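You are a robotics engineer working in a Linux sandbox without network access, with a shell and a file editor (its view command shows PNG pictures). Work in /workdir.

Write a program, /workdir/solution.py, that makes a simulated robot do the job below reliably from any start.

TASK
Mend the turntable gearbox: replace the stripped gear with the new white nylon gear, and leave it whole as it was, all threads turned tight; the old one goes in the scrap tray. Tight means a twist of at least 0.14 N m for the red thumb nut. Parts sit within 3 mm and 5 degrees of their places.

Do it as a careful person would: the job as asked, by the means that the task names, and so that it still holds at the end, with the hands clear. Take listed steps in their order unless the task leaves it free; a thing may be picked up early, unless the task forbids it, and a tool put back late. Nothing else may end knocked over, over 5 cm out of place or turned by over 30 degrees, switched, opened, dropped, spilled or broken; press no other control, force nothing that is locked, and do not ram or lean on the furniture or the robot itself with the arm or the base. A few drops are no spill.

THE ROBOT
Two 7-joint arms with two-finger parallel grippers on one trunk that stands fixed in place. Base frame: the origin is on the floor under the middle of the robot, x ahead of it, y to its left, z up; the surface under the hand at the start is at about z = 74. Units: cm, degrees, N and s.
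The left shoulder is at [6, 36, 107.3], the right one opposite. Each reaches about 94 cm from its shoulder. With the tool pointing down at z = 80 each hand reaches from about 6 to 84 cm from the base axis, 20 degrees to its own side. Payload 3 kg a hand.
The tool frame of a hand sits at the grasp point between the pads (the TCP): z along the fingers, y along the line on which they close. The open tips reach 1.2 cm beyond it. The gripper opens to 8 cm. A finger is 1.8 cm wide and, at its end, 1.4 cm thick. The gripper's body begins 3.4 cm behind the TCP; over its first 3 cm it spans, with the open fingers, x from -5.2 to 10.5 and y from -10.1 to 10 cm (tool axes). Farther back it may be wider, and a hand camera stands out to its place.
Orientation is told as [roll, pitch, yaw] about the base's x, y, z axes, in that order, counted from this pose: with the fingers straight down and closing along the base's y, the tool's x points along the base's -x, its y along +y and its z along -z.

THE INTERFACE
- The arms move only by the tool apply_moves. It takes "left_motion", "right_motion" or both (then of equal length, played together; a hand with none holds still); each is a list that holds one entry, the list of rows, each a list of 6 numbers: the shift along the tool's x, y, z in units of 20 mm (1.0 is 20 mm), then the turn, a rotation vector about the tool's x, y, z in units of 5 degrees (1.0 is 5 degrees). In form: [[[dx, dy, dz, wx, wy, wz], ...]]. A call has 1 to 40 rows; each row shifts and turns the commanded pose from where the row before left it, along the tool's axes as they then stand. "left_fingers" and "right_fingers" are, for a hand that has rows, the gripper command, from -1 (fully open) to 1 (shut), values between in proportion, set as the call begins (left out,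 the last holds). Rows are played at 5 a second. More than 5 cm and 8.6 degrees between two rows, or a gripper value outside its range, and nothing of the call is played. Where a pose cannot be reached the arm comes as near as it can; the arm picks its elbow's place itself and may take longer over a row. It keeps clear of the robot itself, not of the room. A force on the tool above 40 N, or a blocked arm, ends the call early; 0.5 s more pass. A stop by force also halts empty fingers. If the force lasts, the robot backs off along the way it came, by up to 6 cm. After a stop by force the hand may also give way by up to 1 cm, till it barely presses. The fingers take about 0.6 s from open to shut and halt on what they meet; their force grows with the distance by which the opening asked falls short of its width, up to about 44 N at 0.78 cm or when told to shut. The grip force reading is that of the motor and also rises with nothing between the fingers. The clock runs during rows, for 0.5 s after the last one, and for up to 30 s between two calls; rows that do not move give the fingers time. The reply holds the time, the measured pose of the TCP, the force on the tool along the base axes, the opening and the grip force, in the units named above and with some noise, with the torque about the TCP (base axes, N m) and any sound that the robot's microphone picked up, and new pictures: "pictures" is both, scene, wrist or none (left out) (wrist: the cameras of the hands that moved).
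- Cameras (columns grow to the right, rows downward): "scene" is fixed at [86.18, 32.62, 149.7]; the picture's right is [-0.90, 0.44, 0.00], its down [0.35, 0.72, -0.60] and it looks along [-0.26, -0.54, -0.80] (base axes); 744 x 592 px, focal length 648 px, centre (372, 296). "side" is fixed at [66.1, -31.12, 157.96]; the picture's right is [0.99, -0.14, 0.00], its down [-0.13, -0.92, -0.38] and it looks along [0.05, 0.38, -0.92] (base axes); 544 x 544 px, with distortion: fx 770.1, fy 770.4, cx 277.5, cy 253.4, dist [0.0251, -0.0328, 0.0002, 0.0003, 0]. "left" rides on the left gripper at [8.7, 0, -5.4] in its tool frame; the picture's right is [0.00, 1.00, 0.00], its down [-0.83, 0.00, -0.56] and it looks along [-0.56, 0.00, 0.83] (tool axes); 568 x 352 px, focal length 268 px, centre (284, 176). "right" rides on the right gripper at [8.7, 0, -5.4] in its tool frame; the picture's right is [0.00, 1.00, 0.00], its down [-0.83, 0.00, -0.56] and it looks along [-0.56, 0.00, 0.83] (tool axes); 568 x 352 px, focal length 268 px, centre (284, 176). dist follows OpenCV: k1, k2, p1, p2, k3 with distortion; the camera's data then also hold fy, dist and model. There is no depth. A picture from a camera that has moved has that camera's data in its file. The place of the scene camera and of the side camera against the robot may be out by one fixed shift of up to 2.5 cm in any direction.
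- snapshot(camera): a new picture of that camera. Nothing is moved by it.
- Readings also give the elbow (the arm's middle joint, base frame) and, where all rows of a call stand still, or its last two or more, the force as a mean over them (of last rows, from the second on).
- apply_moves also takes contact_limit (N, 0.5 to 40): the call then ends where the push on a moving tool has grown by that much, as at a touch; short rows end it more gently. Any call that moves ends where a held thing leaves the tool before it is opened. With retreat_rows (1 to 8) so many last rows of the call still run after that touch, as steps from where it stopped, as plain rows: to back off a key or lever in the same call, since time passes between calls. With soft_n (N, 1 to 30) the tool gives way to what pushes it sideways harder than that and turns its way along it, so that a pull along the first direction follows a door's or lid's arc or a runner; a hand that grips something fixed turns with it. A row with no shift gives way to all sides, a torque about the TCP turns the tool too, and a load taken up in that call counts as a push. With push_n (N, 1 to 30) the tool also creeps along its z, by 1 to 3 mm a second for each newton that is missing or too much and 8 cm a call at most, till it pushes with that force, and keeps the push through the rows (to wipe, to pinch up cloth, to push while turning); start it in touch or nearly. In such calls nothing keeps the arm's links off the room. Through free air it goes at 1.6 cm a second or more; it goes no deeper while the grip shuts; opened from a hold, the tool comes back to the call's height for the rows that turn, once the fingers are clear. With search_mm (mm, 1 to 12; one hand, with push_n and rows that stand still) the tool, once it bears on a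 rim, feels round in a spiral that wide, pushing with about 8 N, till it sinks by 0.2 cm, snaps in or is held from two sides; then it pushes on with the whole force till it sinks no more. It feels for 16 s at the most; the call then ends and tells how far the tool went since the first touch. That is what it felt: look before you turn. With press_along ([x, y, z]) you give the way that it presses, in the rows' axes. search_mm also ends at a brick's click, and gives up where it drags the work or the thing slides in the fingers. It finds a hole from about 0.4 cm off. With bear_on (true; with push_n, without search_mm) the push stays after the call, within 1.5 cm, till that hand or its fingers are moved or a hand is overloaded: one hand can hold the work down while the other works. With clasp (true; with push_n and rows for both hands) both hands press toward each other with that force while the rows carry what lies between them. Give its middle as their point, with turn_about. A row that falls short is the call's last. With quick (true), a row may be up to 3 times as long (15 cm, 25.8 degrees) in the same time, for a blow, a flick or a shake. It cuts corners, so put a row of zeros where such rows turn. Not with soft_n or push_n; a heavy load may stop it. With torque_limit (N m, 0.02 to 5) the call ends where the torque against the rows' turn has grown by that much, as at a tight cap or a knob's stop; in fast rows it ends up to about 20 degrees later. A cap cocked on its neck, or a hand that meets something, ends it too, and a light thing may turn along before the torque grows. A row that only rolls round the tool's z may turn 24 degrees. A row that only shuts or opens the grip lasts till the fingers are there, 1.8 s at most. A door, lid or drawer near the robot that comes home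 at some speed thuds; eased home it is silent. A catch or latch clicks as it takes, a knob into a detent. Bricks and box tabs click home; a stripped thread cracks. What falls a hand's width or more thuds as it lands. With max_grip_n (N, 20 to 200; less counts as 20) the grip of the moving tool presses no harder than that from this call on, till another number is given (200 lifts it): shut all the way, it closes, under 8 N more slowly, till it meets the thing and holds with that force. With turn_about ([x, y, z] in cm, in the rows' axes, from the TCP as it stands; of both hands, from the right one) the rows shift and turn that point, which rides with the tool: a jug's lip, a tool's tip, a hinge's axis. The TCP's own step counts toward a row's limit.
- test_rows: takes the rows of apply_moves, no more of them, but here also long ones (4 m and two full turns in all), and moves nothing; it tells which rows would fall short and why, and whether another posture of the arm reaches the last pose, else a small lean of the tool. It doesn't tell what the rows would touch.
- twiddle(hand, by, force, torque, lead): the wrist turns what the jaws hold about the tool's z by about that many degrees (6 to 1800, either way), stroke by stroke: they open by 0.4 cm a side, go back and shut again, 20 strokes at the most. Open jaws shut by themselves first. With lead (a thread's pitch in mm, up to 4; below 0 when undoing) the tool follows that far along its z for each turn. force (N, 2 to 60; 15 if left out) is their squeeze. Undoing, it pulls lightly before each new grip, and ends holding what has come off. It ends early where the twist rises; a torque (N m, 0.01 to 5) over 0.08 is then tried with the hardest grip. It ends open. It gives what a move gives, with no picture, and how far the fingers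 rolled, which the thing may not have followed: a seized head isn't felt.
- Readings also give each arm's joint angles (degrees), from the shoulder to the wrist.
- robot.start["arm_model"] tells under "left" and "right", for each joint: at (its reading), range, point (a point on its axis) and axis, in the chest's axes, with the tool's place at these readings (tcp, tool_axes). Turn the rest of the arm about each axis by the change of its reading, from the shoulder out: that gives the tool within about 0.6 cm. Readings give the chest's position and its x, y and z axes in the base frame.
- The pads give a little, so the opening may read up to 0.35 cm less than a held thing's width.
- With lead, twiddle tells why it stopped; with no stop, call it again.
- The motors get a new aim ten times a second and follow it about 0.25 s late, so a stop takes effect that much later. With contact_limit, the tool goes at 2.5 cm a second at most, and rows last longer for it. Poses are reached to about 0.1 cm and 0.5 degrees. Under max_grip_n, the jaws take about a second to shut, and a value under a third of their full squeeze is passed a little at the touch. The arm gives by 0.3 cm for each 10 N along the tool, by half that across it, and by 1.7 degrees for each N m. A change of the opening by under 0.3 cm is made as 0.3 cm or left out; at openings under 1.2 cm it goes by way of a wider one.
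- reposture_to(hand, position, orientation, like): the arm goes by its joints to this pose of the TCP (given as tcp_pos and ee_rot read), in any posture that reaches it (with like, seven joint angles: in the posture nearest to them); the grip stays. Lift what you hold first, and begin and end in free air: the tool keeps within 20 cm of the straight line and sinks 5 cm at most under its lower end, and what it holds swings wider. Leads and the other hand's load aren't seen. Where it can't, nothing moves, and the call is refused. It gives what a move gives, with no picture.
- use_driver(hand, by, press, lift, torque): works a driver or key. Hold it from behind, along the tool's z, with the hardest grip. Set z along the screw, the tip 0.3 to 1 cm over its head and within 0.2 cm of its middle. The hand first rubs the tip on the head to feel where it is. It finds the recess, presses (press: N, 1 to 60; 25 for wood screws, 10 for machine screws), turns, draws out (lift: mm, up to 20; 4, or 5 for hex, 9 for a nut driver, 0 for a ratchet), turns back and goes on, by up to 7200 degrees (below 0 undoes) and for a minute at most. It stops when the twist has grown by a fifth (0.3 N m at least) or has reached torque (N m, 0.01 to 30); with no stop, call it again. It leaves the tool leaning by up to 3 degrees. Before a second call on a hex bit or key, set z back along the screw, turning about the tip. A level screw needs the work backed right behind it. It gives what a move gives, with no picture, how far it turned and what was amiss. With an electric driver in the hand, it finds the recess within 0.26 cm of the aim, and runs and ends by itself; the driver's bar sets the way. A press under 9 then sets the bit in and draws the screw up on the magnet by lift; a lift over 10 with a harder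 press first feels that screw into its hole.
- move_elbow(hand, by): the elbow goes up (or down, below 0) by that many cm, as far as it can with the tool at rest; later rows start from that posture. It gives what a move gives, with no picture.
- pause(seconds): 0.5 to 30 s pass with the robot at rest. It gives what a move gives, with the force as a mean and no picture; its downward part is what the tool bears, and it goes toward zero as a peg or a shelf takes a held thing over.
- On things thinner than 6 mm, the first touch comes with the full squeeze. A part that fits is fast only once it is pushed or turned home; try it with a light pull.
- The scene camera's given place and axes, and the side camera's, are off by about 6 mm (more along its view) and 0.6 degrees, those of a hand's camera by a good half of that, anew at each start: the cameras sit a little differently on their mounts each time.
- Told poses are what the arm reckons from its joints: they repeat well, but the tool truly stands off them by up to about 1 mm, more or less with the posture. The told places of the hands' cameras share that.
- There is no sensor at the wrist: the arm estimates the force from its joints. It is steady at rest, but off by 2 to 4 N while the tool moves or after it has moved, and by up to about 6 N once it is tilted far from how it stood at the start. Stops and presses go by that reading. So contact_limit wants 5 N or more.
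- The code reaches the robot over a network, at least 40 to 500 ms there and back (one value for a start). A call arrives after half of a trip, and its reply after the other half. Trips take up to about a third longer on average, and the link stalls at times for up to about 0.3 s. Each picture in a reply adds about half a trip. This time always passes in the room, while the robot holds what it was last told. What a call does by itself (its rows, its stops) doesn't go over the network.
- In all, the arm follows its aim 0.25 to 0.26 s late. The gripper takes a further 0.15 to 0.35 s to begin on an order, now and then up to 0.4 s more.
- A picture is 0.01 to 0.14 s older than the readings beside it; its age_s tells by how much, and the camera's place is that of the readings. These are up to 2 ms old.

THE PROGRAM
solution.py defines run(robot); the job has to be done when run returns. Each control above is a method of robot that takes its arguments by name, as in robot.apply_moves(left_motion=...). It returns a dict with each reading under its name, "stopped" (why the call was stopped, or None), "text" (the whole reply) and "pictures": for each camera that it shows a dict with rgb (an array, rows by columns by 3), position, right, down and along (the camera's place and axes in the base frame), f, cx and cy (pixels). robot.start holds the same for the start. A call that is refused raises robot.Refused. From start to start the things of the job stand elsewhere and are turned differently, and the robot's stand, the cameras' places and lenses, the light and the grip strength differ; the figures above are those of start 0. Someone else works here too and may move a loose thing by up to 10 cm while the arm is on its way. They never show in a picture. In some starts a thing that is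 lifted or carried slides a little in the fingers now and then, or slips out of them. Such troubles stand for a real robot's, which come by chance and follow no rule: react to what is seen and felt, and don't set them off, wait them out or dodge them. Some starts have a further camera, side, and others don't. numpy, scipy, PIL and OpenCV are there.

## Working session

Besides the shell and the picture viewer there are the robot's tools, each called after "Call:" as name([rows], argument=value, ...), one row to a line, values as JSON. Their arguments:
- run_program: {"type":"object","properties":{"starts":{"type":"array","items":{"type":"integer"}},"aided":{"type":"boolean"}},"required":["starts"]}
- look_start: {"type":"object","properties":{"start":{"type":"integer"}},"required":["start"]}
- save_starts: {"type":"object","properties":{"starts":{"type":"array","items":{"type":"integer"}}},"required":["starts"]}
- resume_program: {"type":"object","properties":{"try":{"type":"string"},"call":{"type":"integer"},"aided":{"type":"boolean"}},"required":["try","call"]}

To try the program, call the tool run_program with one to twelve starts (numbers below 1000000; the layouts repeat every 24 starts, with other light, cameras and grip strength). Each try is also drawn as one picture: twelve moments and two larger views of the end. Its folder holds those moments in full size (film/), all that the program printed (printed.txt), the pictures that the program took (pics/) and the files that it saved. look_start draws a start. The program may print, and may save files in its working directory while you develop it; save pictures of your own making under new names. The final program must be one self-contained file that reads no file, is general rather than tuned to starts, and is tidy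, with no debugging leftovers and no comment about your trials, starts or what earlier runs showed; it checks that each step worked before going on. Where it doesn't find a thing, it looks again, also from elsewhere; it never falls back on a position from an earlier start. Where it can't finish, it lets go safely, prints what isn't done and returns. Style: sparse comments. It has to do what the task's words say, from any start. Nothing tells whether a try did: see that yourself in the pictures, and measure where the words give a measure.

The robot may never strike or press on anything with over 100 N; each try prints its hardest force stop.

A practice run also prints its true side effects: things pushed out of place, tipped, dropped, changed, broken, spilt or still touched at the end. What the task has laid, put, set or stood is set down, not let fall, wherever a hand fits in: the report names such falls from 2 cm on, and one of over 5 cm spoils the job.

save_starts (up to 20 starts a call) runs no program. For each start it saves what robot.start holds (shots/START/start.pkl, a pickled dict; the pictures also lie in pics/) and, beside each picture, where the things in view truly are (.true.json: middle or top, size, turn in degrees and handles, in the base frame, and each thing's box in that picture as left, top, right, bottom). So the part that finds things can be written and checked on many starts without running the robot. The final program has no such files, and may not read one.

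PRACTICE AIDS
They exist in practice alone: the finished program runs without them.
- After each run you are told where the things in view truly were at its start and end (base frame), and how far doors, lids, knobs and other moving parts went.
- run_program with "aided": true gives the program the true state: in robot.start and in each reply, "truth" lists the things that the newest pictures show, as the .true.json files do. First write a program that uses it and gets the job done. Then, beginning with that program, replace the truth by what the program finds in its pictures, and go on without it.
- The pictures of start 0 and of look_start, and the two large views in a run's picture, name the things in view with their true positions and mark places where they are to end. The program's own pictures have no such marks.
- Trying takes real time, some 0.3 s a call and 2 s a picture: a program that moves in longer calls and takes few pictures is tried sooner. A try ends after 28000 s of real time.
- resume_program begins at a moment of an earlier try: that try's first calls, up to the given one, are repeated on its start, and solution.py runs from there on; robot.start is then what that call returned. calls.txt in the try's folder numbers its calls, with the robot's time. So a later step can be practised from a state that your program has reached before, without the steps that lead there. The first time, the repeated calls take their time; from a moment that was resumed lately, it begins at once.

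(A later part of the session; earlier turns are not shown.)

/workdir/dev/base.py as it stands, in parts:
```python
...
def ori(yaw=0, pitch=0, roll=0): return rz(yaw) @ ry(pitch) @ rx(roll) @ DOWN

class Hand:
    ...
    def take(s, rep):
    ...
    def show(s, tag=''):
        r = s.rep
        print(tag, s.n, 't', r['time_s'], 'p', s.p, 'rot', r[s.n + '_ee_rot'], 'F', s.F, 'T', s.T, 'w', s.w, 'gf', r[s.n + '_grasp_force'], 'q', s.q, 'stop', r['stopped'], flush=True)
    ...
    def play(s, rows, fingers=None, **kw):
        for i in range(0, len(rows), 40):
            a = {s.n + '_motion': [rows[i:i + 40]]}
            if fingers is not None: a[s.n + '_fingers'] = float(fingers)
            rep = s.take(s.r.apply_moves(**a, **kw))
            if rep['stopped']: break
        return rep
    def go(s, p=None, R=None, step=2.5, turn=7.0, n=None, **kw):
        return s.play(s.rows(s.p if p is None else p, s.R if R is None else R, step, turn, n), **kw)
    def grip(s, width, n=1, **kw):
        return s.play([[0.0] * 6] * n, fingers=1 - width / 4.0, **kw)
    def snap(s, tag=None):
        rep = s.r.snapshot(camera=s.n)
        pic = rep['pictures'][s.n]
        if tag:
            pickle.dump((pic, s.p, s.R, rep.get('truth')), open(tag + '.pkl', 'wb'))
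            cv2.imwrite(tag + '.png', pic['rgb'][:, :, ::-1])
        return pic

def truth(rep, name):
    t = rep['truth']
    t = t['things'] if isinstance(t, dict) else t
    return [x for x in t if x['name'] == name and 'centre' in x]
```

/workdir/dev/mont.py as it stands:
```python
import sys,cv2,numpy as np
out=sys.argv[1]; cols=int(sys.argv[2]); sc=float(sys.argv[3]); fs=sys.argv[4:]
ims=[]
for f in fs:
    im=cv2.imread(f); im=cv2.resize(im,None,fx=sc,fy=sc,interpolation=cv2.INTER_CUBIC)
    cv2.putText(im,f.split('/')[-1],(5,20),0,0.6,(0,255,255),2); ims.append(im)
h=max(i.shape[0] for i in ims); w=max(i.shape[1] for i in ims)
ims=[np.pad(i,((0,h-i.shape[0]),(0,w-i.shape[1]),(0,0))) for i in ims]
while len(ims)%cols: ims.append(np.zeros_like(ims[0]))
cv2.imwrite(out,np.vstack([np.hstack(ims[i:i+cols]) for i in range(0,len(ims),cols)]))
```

Call:
run_program(starts=[1], aided=true)

```text
start 1: the program ran to its end; ended at 227 s after 32 calls; force stops 0; side effects: drive nut is still touched; picture: runs/004_start1/film.png
truly, at the start (base frame, cm): gearbox case middle [66.6, -4.0, 77.4], turned -15.0 degrees; brass gear middle [63.2, -5.0, 78.4], turned -15.0 degrees; white nylon gear middle [78.6, 9.5, 75.0], turned 0.0 degrees; black gear middle [69.7, -6.7, 78.4], turned -15.0 degrees; gearbox cover middle [66.1, -5.8, 79.8], turned -15.0 degrees; red thumb nut middle [59.2, -3.9, 80.9], turned -15.0 degrees; red thumb nut middle [73.1, -7.6, 80.9], turned -15.0 degrees; stripped gear middle [66.4, -5.8, 78.4], turned -15.0 degrees; scrap tray top [71.9, -18.5, 74.4], turned -88.0 degrees; blue t-shirt middle [74.5, 28.4, 76.6], its own corners (two of the hem, then the upper outer ends) [[65.7, 33.1, 74.2], [77.3, 21.3,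 74.2], [79.2, 23.5, 75.6], [72.3, 35.8, 74.1]], the middle of its top edge [85.2, 22.0, 74.8], 20% lying open; scrap tray middle [71.9, -18.5, 75.4], turned -88.0 degrees; orange t-shirt middle [76.5, -36.5, 76.6], its own corners (two of the hem, then the upper outer ends) [[77.9, -26.6, 74.2], [70.8, -41.6, 74.2], [73.5, -42.6, 75.6], [82.7, -31.9, 74.1]], the middle of its top edge [74.1, -48.8, 74.8], 20% lying open
truly, at the end (base frame, cm): gearbox case middle [66.4, -4.0, 77.4], turned -15.0 degrees; brass gear middle [63.1, -5.0, 78.4], turned -14.0 degrees; white nylon gear middle [78.6, 9.5, 75.0], turned 0.0 degrees; black gear middle [69.6, -6.7, 78.4], turned -15.0 degrees; gearbox cover middle [66.0, -5.8, 79.8], turned -15.0 degrees; red thumb nut middle [59.0, -3.9, 85.2], turned -90.0 degrees; red thumb nut middle [72.9, -7.6, 80.9], turned -14.0 degrees; stripped gear middle [66.3, -5.9, 78.4], turned -15.0 degrees; scrap tray top [71.9, -18.5, 74.4], turned -88.0 degrees; scrap tray middle [71.9, -18.5, 75.4], turned -88.0 degrees; rack jaw middle [88.5, 7.5, 76.5], turned 165.0 degrees; blue t-shirt middle [74.5, 28.4, 76.6], its own corners (two of the hem, then the upper outer ends) [[65.7, 33.1, 74.2], [77.3, 21.3, 74.2], [79.2, 23.5, 75.6], [72.3, 35.8, 74.1]], the middle of its top edge [85.2, 22.0, 74.8], 20% lying open; orange t-shirt middle [76.5, -36.5, 76.6], its own corners (two of the hem, then the upper outer ends) [[77.9, -26.6, 74.2], [70.8, -41.6, 74.2], [73.5, -42.6, 75.6], [82.7, -31.9, 74.1]], the middle of its top edge [74.1, -48.8, 74.8], 20% lying open
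4.09 81.76] rot [0.3, -0.4, 166.5] F [ 0.4 -0.6  0.1] T [0.09 0.11 0.  ] w 3.28 gf 0.0 q [  -2.4   40.3   34.9  109.4  -33.9   41.5 -114. ] stop None
   T red thumb nut [([59.1, -4.0, 81.2], -14.0, 0), ([73.0, -7.6, 80.9], -14.0, 0)]
   T gearbox case [([66.5, -4.0, 77.4], -15.0, 0)]
['time_s: 134.5', 'fingers rolled: -360.0', 'strokes: 4'] ['stopped', 'text', 'time_s', 'fingers rolled', 'strokes', 'truth', 'pictures']
 right t 134.5 p [59.03 -4.08 81.84] rot [0.5, -0.8, 167.0] F [-0.6  1.6 -1.4] T [-0.17 -0.02  0.02] w 3.28 gf 0.1 q [  -1.9   40.2   34.4  109.2  -32.8   41.9 -115.2] stop None
   T red thumb nut [([59.0, -4.0, 81.3], -15.0, 0), ([73.0, -7.6, 80.9], -14.0, 0)]
   T gearbox case [([66.5, -4.0, 77.4], -15.0, 0)]
['time_s: 168.6', 'fingers rolled: -360.0', 'strokes: 4'] ['stopped', 'text', 'time_s', 'fingers rolled', 'strokes', 'truth', 'pictures']
 right t 168.6 p [59.   -4.08 82.02] rot [1.2, -0.9, 167.3] F [ 1.2  0.3 -0.9] T [0.01 0.18 0.04] w 3.28 gf 0.1 q [  -1.2   39.9   33.9  108.8  -32.3   42.9 -115.8] stop None
   T red thumb nut [([59.0, -4.0, 81.4], -16.0, 0), ([73.0, -7.6, 80.9], -14.0, 0)]
   T gearbox case [([66.4, -4.0, 77.4], -15.0, 0)]
['time_s: 203.0', 'fingers rolled: -360.0', 'strokes: 4'] ['stopped', 'text', 'time_s', 'fingers rolled', 'strokes', 'truth', 'pictures']
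 right t 203.0 p [59.02 -4.07 82.15] rot [1.3, -0.9, 167.6] F [0.2 0.4 0.2] T [-0.08 -0.04  0.  ] w 3.28 gf 0.0 q [  -0.9   39.6   33.7  108.8  -32.    43.  -116.3] stop None
   T red thumb nut [([59.0, -4.0, 81.5], -22.0, 0), ([72.9, -7.6, 80.9], -14.0, 0)]
   T gearbox case [([66.4, -4.0, 77.4], -15.0, 0)]
['time_s: 222.4', 'fingers rolled: -270.0', 'strokes: 3', 'stopped: it has come off its thread and is still held'] ['stopped', 'text', 'time_s', 'fingers rolled', 'strokes', 'truth', 'pictures']
 right t 222.4 p [59.   -4.15 82.85] rot [-0.9, -1.1, -102.2] F [ 1.1  0.6 -2.4] T [ 0.03  0.26 -0.01] w 2.07 gf 26.8 q [ -13.5   46.3   48.4  107.8  -45.8   49.4 -198.7] stop it has come off its thread and is still held
   T red thumb nut [([59.0, -4.0, 82.1], -112.0, 3), ([72.9, -7.6, 80.9], -14.0, 0)]
   T gearbox case [([66.4, -4.0, 77.4], -15.0, 0)]
 right t 224.5 p [59.02 -4.16 85.83] rot [-0.9, -1.1, -102.2] F [-0.6 -0.9 -0.6] T [ 0.16 -0.08 -0.09] w 2.11 gf 20.7 q [ -15.4   43.4   51.   108.3  -43.3   51.7 -200.1] stop None
   T red thumb nut [([59.0, -3.9, 85.2], -90.0, 3), ([72.9, -7.6, 80.9], -14.0, 0)]
   T gearbox case [([66.4, -4.0, 77.4], -15.0, 0)]
```

```bash
cd /workdir; R=runs/004_start1; head -c 3500 $R/printed.txt; python3 dev/mont.py v/m.png 2 1.7 $R/a0.png $R/a1.png $R/t0.png $R/t5.png $R/u0.png $R/u1.png
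```

```text
 right t 3.2 p [59.22 -3.8  85.96] rot [-0.4, -0.1, -15.2] F [-0.8  0.  -0.1] T [ 0.02 -0.23  0.1 ] w 4.02 gf 0.0 q [ 19.7  29.7  12.  111.   -9.6  40.5  52.7] stop None
 right t 5.6 p [59.16 -3.94 81.62] rot [0.3, 0.1, -15.1] F [-0.2 -0.1 -1.1] T [0.05 0.09 0.09] w 4.02 gf 0.0 q [ 20.1  34.4  11.1 111.  -10.3  35.4  52.8] stop None
 right t 7.7 p [59.18 -4.01 81.61] rot [0.1, -0.1, -15.1] F [-2.3 -2.6  0.1] T [ 0.03 -0.01 -0.06] w 2.11 gf 18.3 q [ 20.3  34.4  10.8 111.  -10.6  35.4  53.1] stop None
['time_s: 32.2', 'fingers rolled: -360.0', 'strokes: 3'] ['stopped', 'text', 'time_s', 'fingers rolled', 'strokes', 'truth', 'pictures']
 right t 32.2 p [59.17 -4.02 81.65] rot [-0.1, -0.1, 165.2] F [-0.2 -0.8  1. ] T [ 0.17 -0.04 -0.01] w 3.28 gf 0.1 q [  -6.3   42.6   39.2  108.9  -38.9   42.7 -109.8] stop None
   T red thumb nut [([59.1, -3.9, 81.0], -15.0, 0), ([73.1, -7.6, 80.9], -15.0, 0)]
   T gearbox case [([66.6, -4.0, 77.4], -15.0, 0)]
['time_s: 66.4', 'fingers rolled: -360.0', 'strokes: 4'] ['stopped', 'text', 'time_s', 'fingers rolled', 'strokes', 'truth', 'pictures']
 right t 66.4 p [59.   -4.08 81.66] rot [0.1, -0.2, 166.0] F [ 0.  -0.4  0.5] T [ 0.13  0.04 -0.04] w 3.28 gf 0.1 q [  -3.7   41.    36.3  109.5  -35.8   41.5 -112.2] stop None
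   T red thumb nut [([59.1, -4.0, 81.1], -14.0, 0), ([73.0, -7.6, 80.9], -15.0, 0)]
   T gearbox case [([66.5, -4.1, 77.4], -15.0, 0)]
['time_s: 100.4', 'fingers rolled: -360.0', 'strokes: 4'] ['stopped', 'text', 'time_s', 'fingers rolled', 'strokes', 'truth', 'pictures']
 right t 100.4 p [59.01 -4.09 81.76] rot [0.3, -0.4, 166.5] F [ 0.4 -0.6  0.1] T [0.09 0.11 0.  ] w 3.28 gf 0.0 q [  -2.4   40.3   34.9  109.4  -33.9   41.5 -114. ] stop None
   T red thumb nut [([59.1, -4.0, 81.2], -14.0, 0), ([73.0, -7.6, 80.9], -14.0, 0)]
   T gearbox case [([66.5, -4.0, 77.4], -15.0, 0)]
['time_s: 134.5', 'fingers rolled: -360.0', 'strokes: 4'] ['stopped', 'text', 'time_s', 'fingers rolled', 'strokes', 'truth', 'pictures']
 right t 134.5 p [59.03 -4.08 81.84] rot [0.5, -0.8, 167.0] F [-0.6  1.6 -1.4] T [-0.17 -0.02  0.02] w 3.28 gf 0.1 q [  -1.9   40.2   34.4  109.2  -32.8   41.9 -115.2] stop None
   T red thumb nut [([59.0, -4.0, 81.3], -15.0, 0), ([73.0, -7.6, 80.9], -14.0, 0)]
   T gearbox case [([66.5, -4.0, 77.4], -15.0, 0)]
['time_s: 168.6', 'fingers rolled: -360.0', 'strokes: 4'] ['stopped', 'text', 'time_s', 'fingers rolled', 'strokes', 'truth', 'pictures']
 right t 168.6 p [59.   -4.08 82.02] rot [1.2, -0.9, 167.3] F [ 1.2  0.3 -0.9] T [0.01 0.18 0.04] w 3.28 gf 0.1 q [  -1.2   39.9   33.9  108.8  -32.3   42.9 -115.8] stop None
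   T red thumb nut [([59.0, -4.0, 81.4], -16.0, 0), ([73.0, -7.6, 80.9], -14.0, 0)]
   T gearbox case [([66.4, -4.0, 77.4], -15.0, 0)]
['time_s: 203.0', 'fingers rolled: -360.0', 'strokes: 4'] ['stopped', 'text', 'time_s', 'fingers rolled', 'strokes', 'truth', 'pictures']
 right t 203.0 p [59.02 -4.07 82.15] rot [1.3, -0.9, 167.6] F [0.2 0.4 0.2] T [-0.08 -0.04  0.  ] w 3.28 gf 0.0 q [  -0.9   39.6   33.7  108.8  -32.    43.  -116.3] stop None
   T red thumb nut [([59.0, -4.0, 81.5], -22.0, 0), ([72.9, -7.6, 80.9], -14.0, 0)]
   T gearbox case [([66.4, -4.0, 77.4], -15.0, 0)]
['time_s: 222.4', 'fingers rolled: -270.0', 'strokes: 3', 'stopped: it has come off its thread and is still held'] ['stopped', 'text', 'time_s', 'fingers rolled', 'strokes', 'truth', 'pictures']
 right t 222.4 p [59.   -4.15 82.85] rot [-0.9, -1.1, -102.2] F [ 1.1  0.6 -2.4] T [ 0.03  0.26 -0.01] w 2
```

View /workdir/v/m.png

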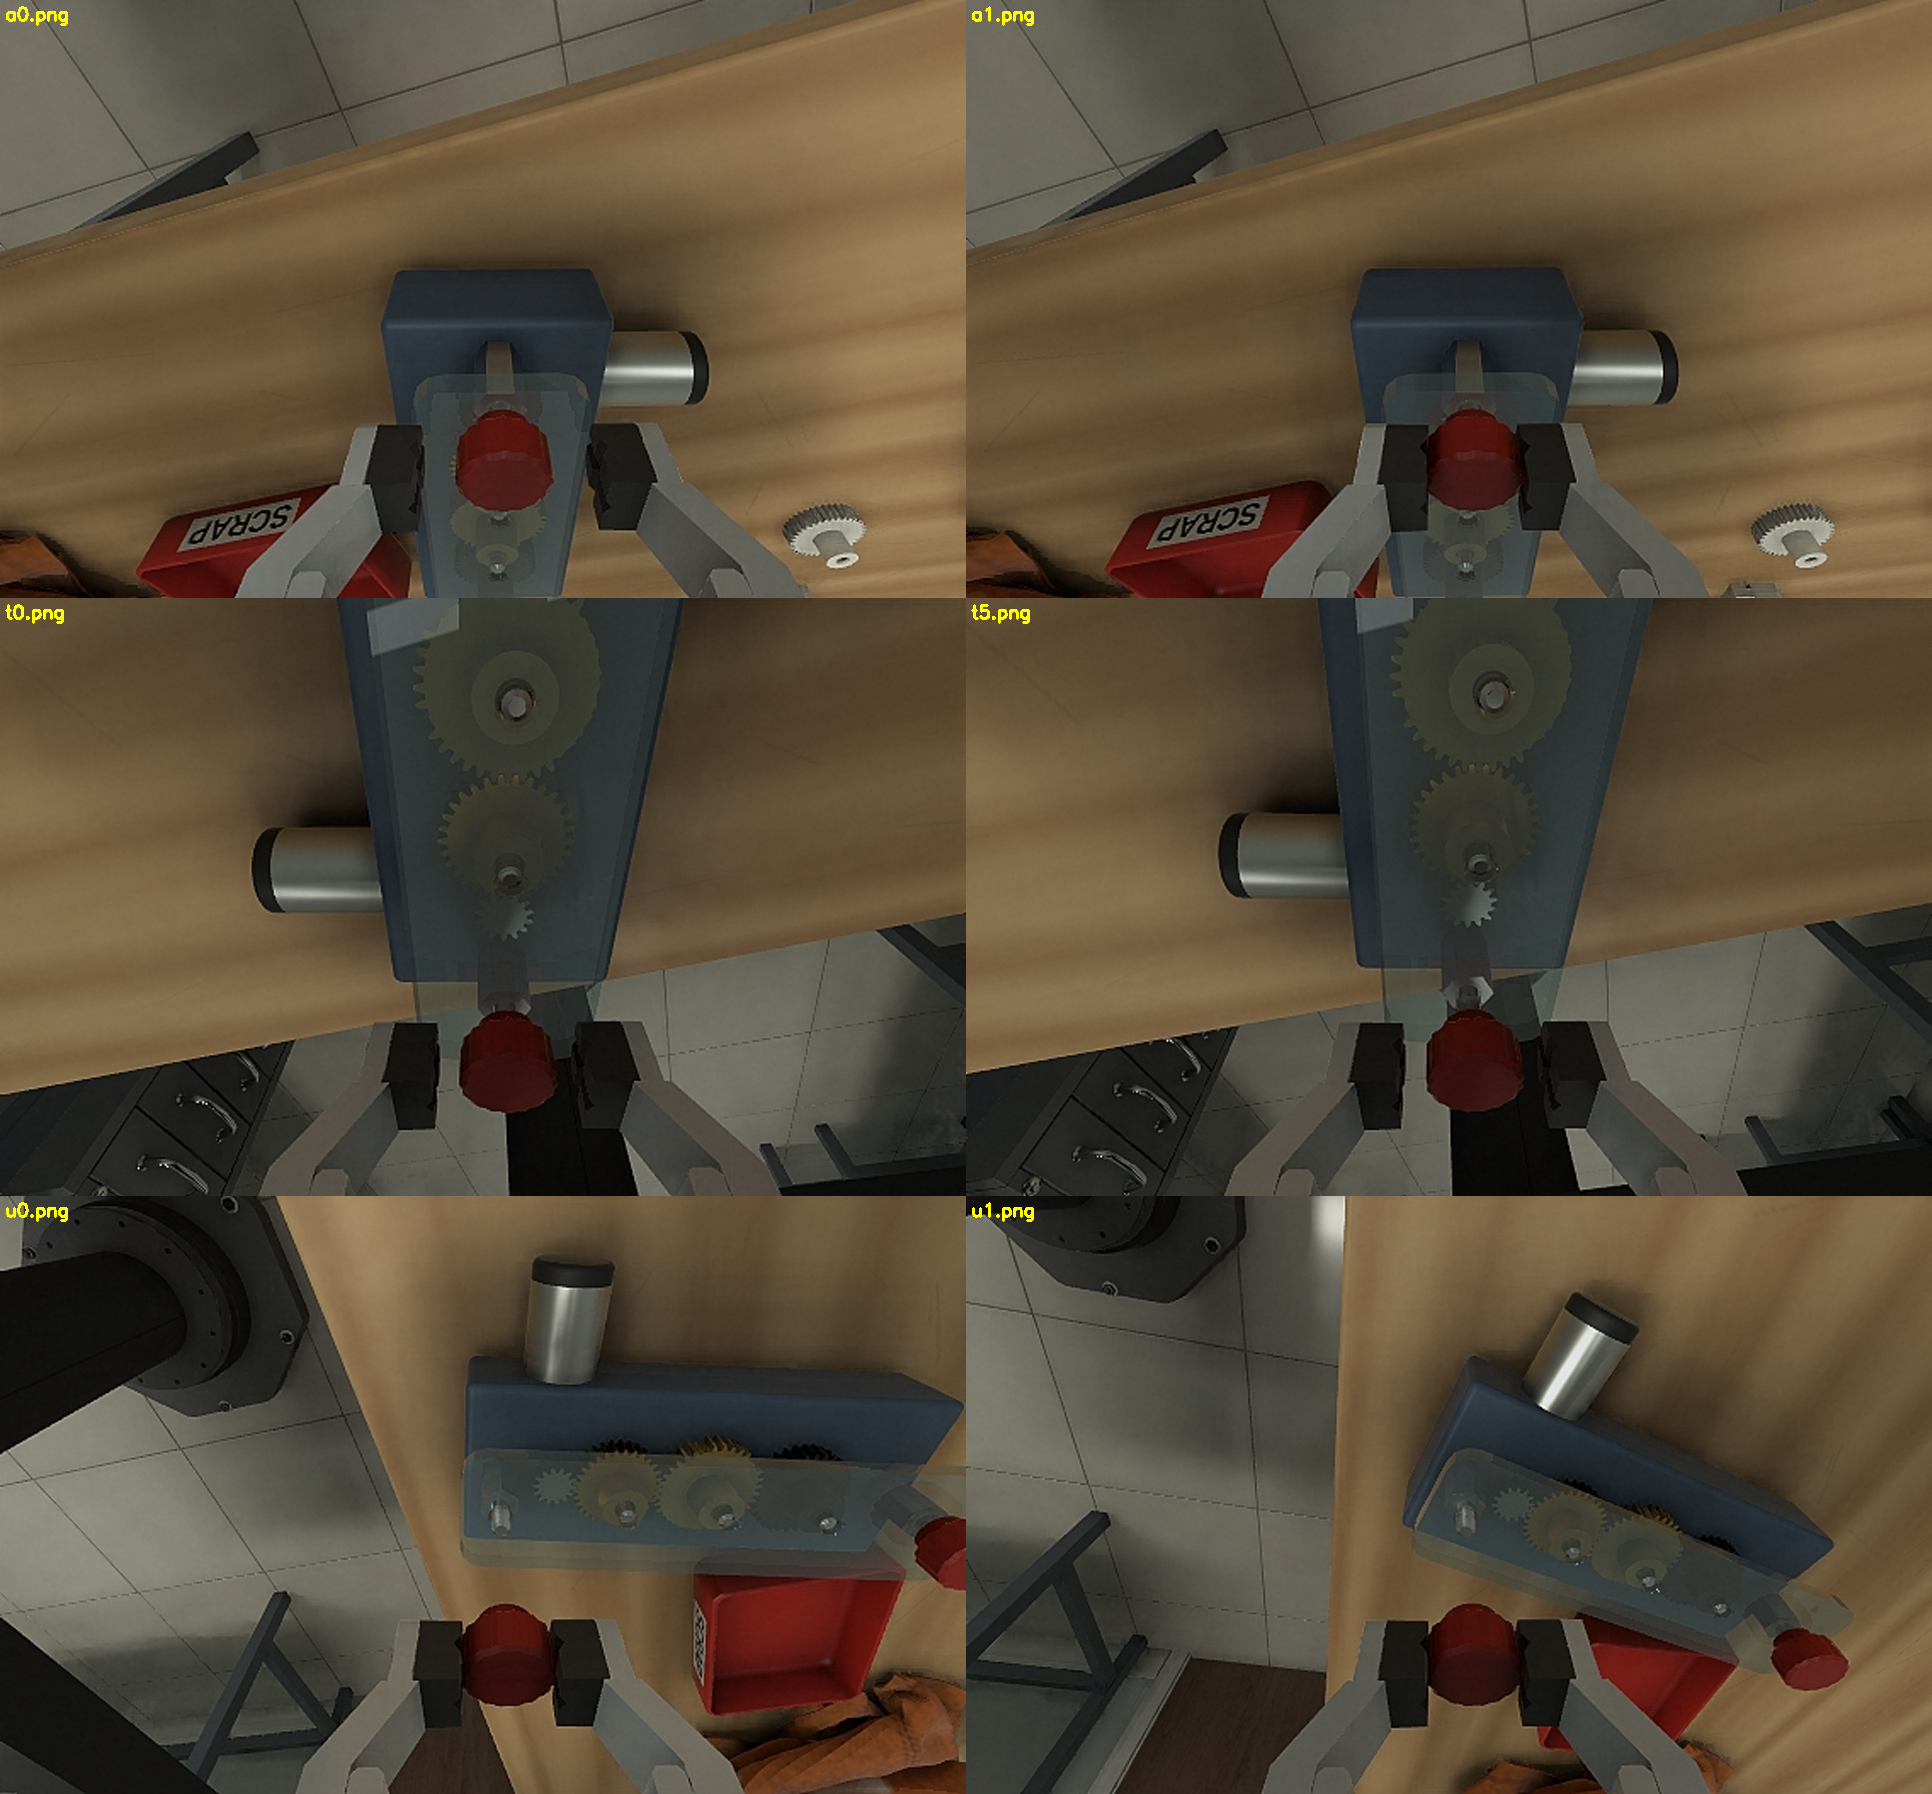

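```bash
cd /workdir; cat > dev/e3.py <<'E'
def tr(rep, *names):
    for n in names:
        print('   T', n, [(x['centre'], x['yaw'], x['tilt']) for x in truth(rep, n)])
def run(robot):
    t0 = time.time()
    L, H = Hand(robot, 'left'), Hand(robot, 'right')
    c = np.array(truth(robot.start, 'gearbox cover')[0]['centre'])
    yaw = truth(robot.start, 'gearbox cover')[0]['yaw']
    def T(*n):
        r = robot.snapshot(camera='scene'); tr(r, *n); return r
    H.go([*c[:2], 86], ori(yaw), fingers=-0.5)
    H.go([*c[:2], 80.2], ori(yaw), step=1); H.go([*c[:2], 80.2], ori(yaw)); H.show(); H.snap('c0')
    H.grip(0, n=3); H.show('gripped'); H.snap('c1')
    H.go(H.p + [0, 0, 0.8], step=0.2); H.take(robot.pause(seconds=1)); H.show('lift'); T('gearbox case')
    H.go(H.p + [0, 0, -0.2], step=0.2); H.take(robot.pause(seconds=1)); H.show('lift'); T('gearbox case')
    H.go([*c[:2], 80.2], ori(yaw), step=0.2); H.show('down')
    H.go([c[0] + 2, c[1], 80.2], ori(yaw), step=0.3); H.show('drag'); T('gearbox case')
    H.go([c[0], c[1], 80.2], ori(yaw), step=0.3); H.show('drag'); T('gearbox case')
    H.grip(6); H.go([*c[:2], 85], ori(yaw))
    r = T('gearbox case', 'red thumb nut')
    nuts = sorted([np.array(x['centre']) for x in truth(r, 'red thumb nut')], key=lambda v: v[0])
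    print('real', time.time() - t0)
    for k, nut in enumerate(nuts):
        y0 = -50
        H.go([*nut[:2], 85], ori(y0), fingers=0.1)
        H.go([*nut[:2], 81.6], ori(y0), step=1); H.go([*nut[:2], 81.6], ori(y0))
        z = 81.6
        for i in range(9):
            H.grip(0, max_grip_n=30); H.show('grip')
            H.play([[0, 0, -0.0667 / 24, 0, 0, -4]] * 12); H.show('turned')
            z += 0.0667
            H.grip(3.2)
            H.play([[0, 0, 0, 0, 0, 4.8]] * 10); H.show('back')
            H.go([*nut[:2], z], ori(y0))
        T('gearbox case', 'red thumb nut'); print('real', time.time() - t0)
        rep = H.take(robot.twiddle(hand='right', by=-720, force=20, lead=-1.0)); H.show('tw'); print(rep['fingers rolled'])
        T('gearbox case', 'red thumb nut'); print('real', time.time() - t0)
        H.go(H.p + [0, 0, 3], step=0.5); H.snap('n%d' % k)
        spot = np.array([58.0 + 5 * k, -16.0])
        H.go([*spot, 85], ori(60)); H.go([*spot, 85], ori(0))
        H.go([*spot, 76.3], ori(0))
        H.go([*spot, 75.0], ori(0), step=0.1, contact_limit=5); H.show('set')
        H.grip(4); H.snap('s%d' % k); H.go([*spot, 85], ori(0))
        r = T('gearbox case', 'red thumb nut')
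    c = np.array(truth(r, 'gearbox cover')[0]['centre'])
    yaw = truth(r, 'gearbox cover')[0]['yaw']
    H.go([*c[:2], 85], ori(yaw), fingers=-0.5); H.snap('d0')
    H.go([*c[:2], 80.2], ori(yaw), step=1); H.go([*c[:2], 80.2], ori(yaw)); H.snap('d1')
    H.grip(0, n=3, max_grip_n=30); H.show('gripped')
    H.go(H.p + [0, 0, 2.0], step=0.1); H.show('lifted'); H.snap('d2'); T('gearbox case', 'gearbox cover')
    H.go(H.p + [0, 0, 3.0], step=0.5); H.show('lifted'); H.snap('d3')
    H.go([52, -30, 95], ori(yaw)); H.show(); H.snap('d4'); T('gearbox case', 'gearbox cover')
    L.go([c[0], c[1], 88], ori(yaw)); L.snap('g0')
    L.go([c[0] + 4, c[1] - 1, 83], ori(yaw)); L.snap('g1')
    L.go([c[0], c[1], 82], ori(yaw)); L.snap('g2')
    L.go([c[0], c[1], 82], ori(yaw - 60)); L.show(); L.snap('g3')
    L.go([c[0], c[1], 82], ori(yaw + 90)); L.show(); L.snap('g4')
    print('real', time.time() - t0)
E
cat dev/base.py dev/e3.py > solution.py
```

```text
(no output)
```

Call:
run_program(starts=[1], aided=true)

```text
start 1: the program ran to its end; ended at 300 s after 169 calls; force stops 0; side effects: drive cover is still touched; picture: runs/005_start1/film.png
truly, at the start (base frame, cm): gearbox case middle [66.6, -4.0, 77.4], turned -15.0 degrees; brass gear middle [63.2, -5.0, 78.4], turned -15.0 degrees; white nylon gear middle [78.6, 9.5, 75.0], turned 0.0 degrees; black gear middle [69.7, -6.7, 78.4], turned -15.0 degrees; gearbox cover middle [66.1, -5.8, 79.8], turned -15.0 degrees; red thumb nut middle [59.2, -3.9, 80.9], turned -15.0 degrees; red thumb nut middle [73.1, -7.6, 80.9], turned -15.0 degrees; stripped gear middle [66.4, -5.8, 78.4], turned -15.0 degrees; scrap tray top [71.9, -18.5, 74.4], turned -88.0 degrees; blue t-shirt middle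 [74.5, 28.4, 76.6], its own corners (two of the hem, then the upper outer ends) [[65.7, 33.1, 74.2], [77.3, 21.3, 74.2], [79.2, 23.5, 75.6], [72.3, 35.8, 74.1]], the middle of its top edge [85.2, 22.0, 74.8], 20% lying open; scrap tray middle [71.9, -18.5, 75.4], turned -88.0 degrees; orange t-shirt middle [76.5, -36.5, 76.6], its own corners (two of the hem, then the upper outer ends) [[77.9, -26.6, 74.2], [70.8, -41.6, 74.2], [73.5, -42.6, 75.6], [82.7, -31.9, 74.1]], the middle of its top edge [74.1, -48.8, 74.8], 20% lying open
truly, at the end (base frame, cm): gearbox case middle [52.5, -28.4, 90.8], turned -17.0 degrees; brass gear middle [49.1, -29.3, 91.7], turned -17.0 degrees; white nylon gear middle [78.6, 9.5, 75.0], turned 0.0 degrees; black gear middle [55.4, -31.2, 91.9], turned -17.0 degrees; gearbox cover middle [51.9, -30.0, 94.5], turned -18.0 degrees; red thumb nut middle [59.3, -22.3, 74.8], turned -158.0 degrees; red thumb nut middle [58.7, -32.2, 94.7], turned 162.0 degrees; stripped gear middle [52.2, -30.3, 91.8], turned -17.0 degrees; scrap tray top [72.0, -18.5, 74.4], turned -89.0 degrees; scrap tray middle [72.0, -18.5, 75.4], turned -89.0 degrees; rack jaw middle [88.5, 7.5, 76.5], turned 165.0 degrees; orange t-shirt middle [76.5, -36.5, 76.6], its own corners (two of the hem, then the upper outer ends) [[77.9, -26.6, 74.2], [70.8, -41.6, 74.2], [73.5, -42.6, 75.6], [82.7, -31.9, 74.1]], the middle of its top edge [74.1, -48.8, 74.8], 20% lying open; blue t-shirt middle [74.5, 28.4, 76.6], its own corners (two of the hem, then the upper outer ends) [[65.7, 33.1, 74.2], [77.3, 21.3, 74.2], [79.2, 23.5, 75.6], [72.3, 35.8, 74.1]], the middle of its top edge [85.2, 22.0, 74.8], 20% lying open
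  77.4   75.6  -80.9   79.3 -137.8] stop None
back right t 247.0 p [73.07 -7.45 82.22] rot [0.2, 0.2, -50.0] F [0.4 0.7 0.3] T [ 0.03  0.07 -0.08] w 3.2 gf 0.1 q [-18.8  75.9  67.3  76.3 -69.9  71.9 101.4] stop None
   T gearbox case [([70.8, -4.3, 77.4], -18.0, 0)]
   T red thumb nut [([59.3, -22.3, 74.8], -158.0, 180), ([77.1, -8.2, 81.1], 161.0, 0)]
real 232.0047571659088
tw right t 251.2 p [73.1  -7.59 82.23] rot [-0.2, 0.1, -49.7] F [ 0.5  0.9 -0.4] T [0.01 0.01 0.07] w 0.0 gf 31.3 q [-18.6  75.9  67.3  75.9 -69.7  72.5 100.9] stop the jaws are shut, and hold nothing
0.0
   T gearbox case [([70.8, -4.3, 77.4], -18.0, 0)]
   T red thumb nut [([59.3, -22.3, 74.8], -158.0, 180), ([77.1, -8.2, 81.1], 161.0, 0)]
real 234.26327848434448
set right t 263.5 p [ 62.98 -16.04  75.74] rot [0.9, 0.1, 0.6] F [-1.2 -1.2  1.3] T [ 0.12 -0.05  0.23] w 0.0 gf 30.7 q [-40.9  75.5  66.9 107.  -81.3  63.4  60.4] stop stopped in row 10 (right hand): the force on the tool changed by as much as was asked; the commanded pose now lies on the row's line, as far along as the tool got
   T gearbox case [([70.8, -4.3, 77.4], -18.0, 0)]
   T red thumb nut [([59.3, -22.3, 74.8], -158.0, 180), ([77.1, -8.2, 81.1], 161.0, 0)]
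gripped right t 273.0 p [70.32 -6.01 80.18] rot [-0.3, 0.2, -18.0] F [-0.9 -3.7  1.1] T [0.11 0.03 0.  ] w 4.37 gf 27.8 q [-19.5  76.4  67.   81.3 -71.9  70.5  73.8] stop None
lifted right t 277.6 p [70.34 -5.93 81.76] rot [-0.3, 0.1, -18.0] F [ -0.1  -1.3 -13.2] T [ 0.16  0.   -0.03] w 4.37 gf 28.2 q [-20.2  75.8  68.6  81.8 -71.9  72.   74. ] stop None
   T gearbox case [([70.9, -4.2, 77.7], -18.0, 2)]
   T gearbox cover [([70.3, -5.8, 81.3], -18.0, 8)]
lifted right t 279.8 p [70.33 -5.94 85.12] rot [-0.3, 0.1, -18.0] F [  0.6  -0.9 -17.1] T [ 0.07 -0.01 -0.09] w 4.37 gf 27.5 q [-21.3  74.1  71.6  82.4 -71.1  75.   74. ] stop None
 right t 283.3 p [ 51.96 -30.04  94.98] rot [0.3, -0.1, -18.0] F [  0.4   1.  -13.8] T [ 0.03 -0.07 -0.07] w 4.37 gf 28.0 q [-83.4  61.7  96.6 137.3 -65.6  73.4  70.1] stop None
   T gearbox case [([52.6, -28.3, 90.8], -18.0, 2)]
   T gearbox cover [([52.0, -30.0, 94.5], -18.0, 7)]
 left t 294.4 p [70.24 -5.91 81.97] rot [0.2, 0.1, -77.9] F [ 0.5 -0.9  0.7] T [-0.01  0.18 -0.08] w 8.0 gf 0.1 q [ 20.8  60.4  19.7  64.3 -20.3  58.4 -36.1] stop None
 left t 299.7 p [70.26 -5.95 81.98] rot [0.1, 0.3, 71.7] F [-1.  -0.1  1. ] T [-0.09  0.01  0.06] w 8.0 gf 0.0 q [ 36.4  58.7  -5.3  64.6   5.8  57.  102.2] stop None
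real 295.34988164901733
```

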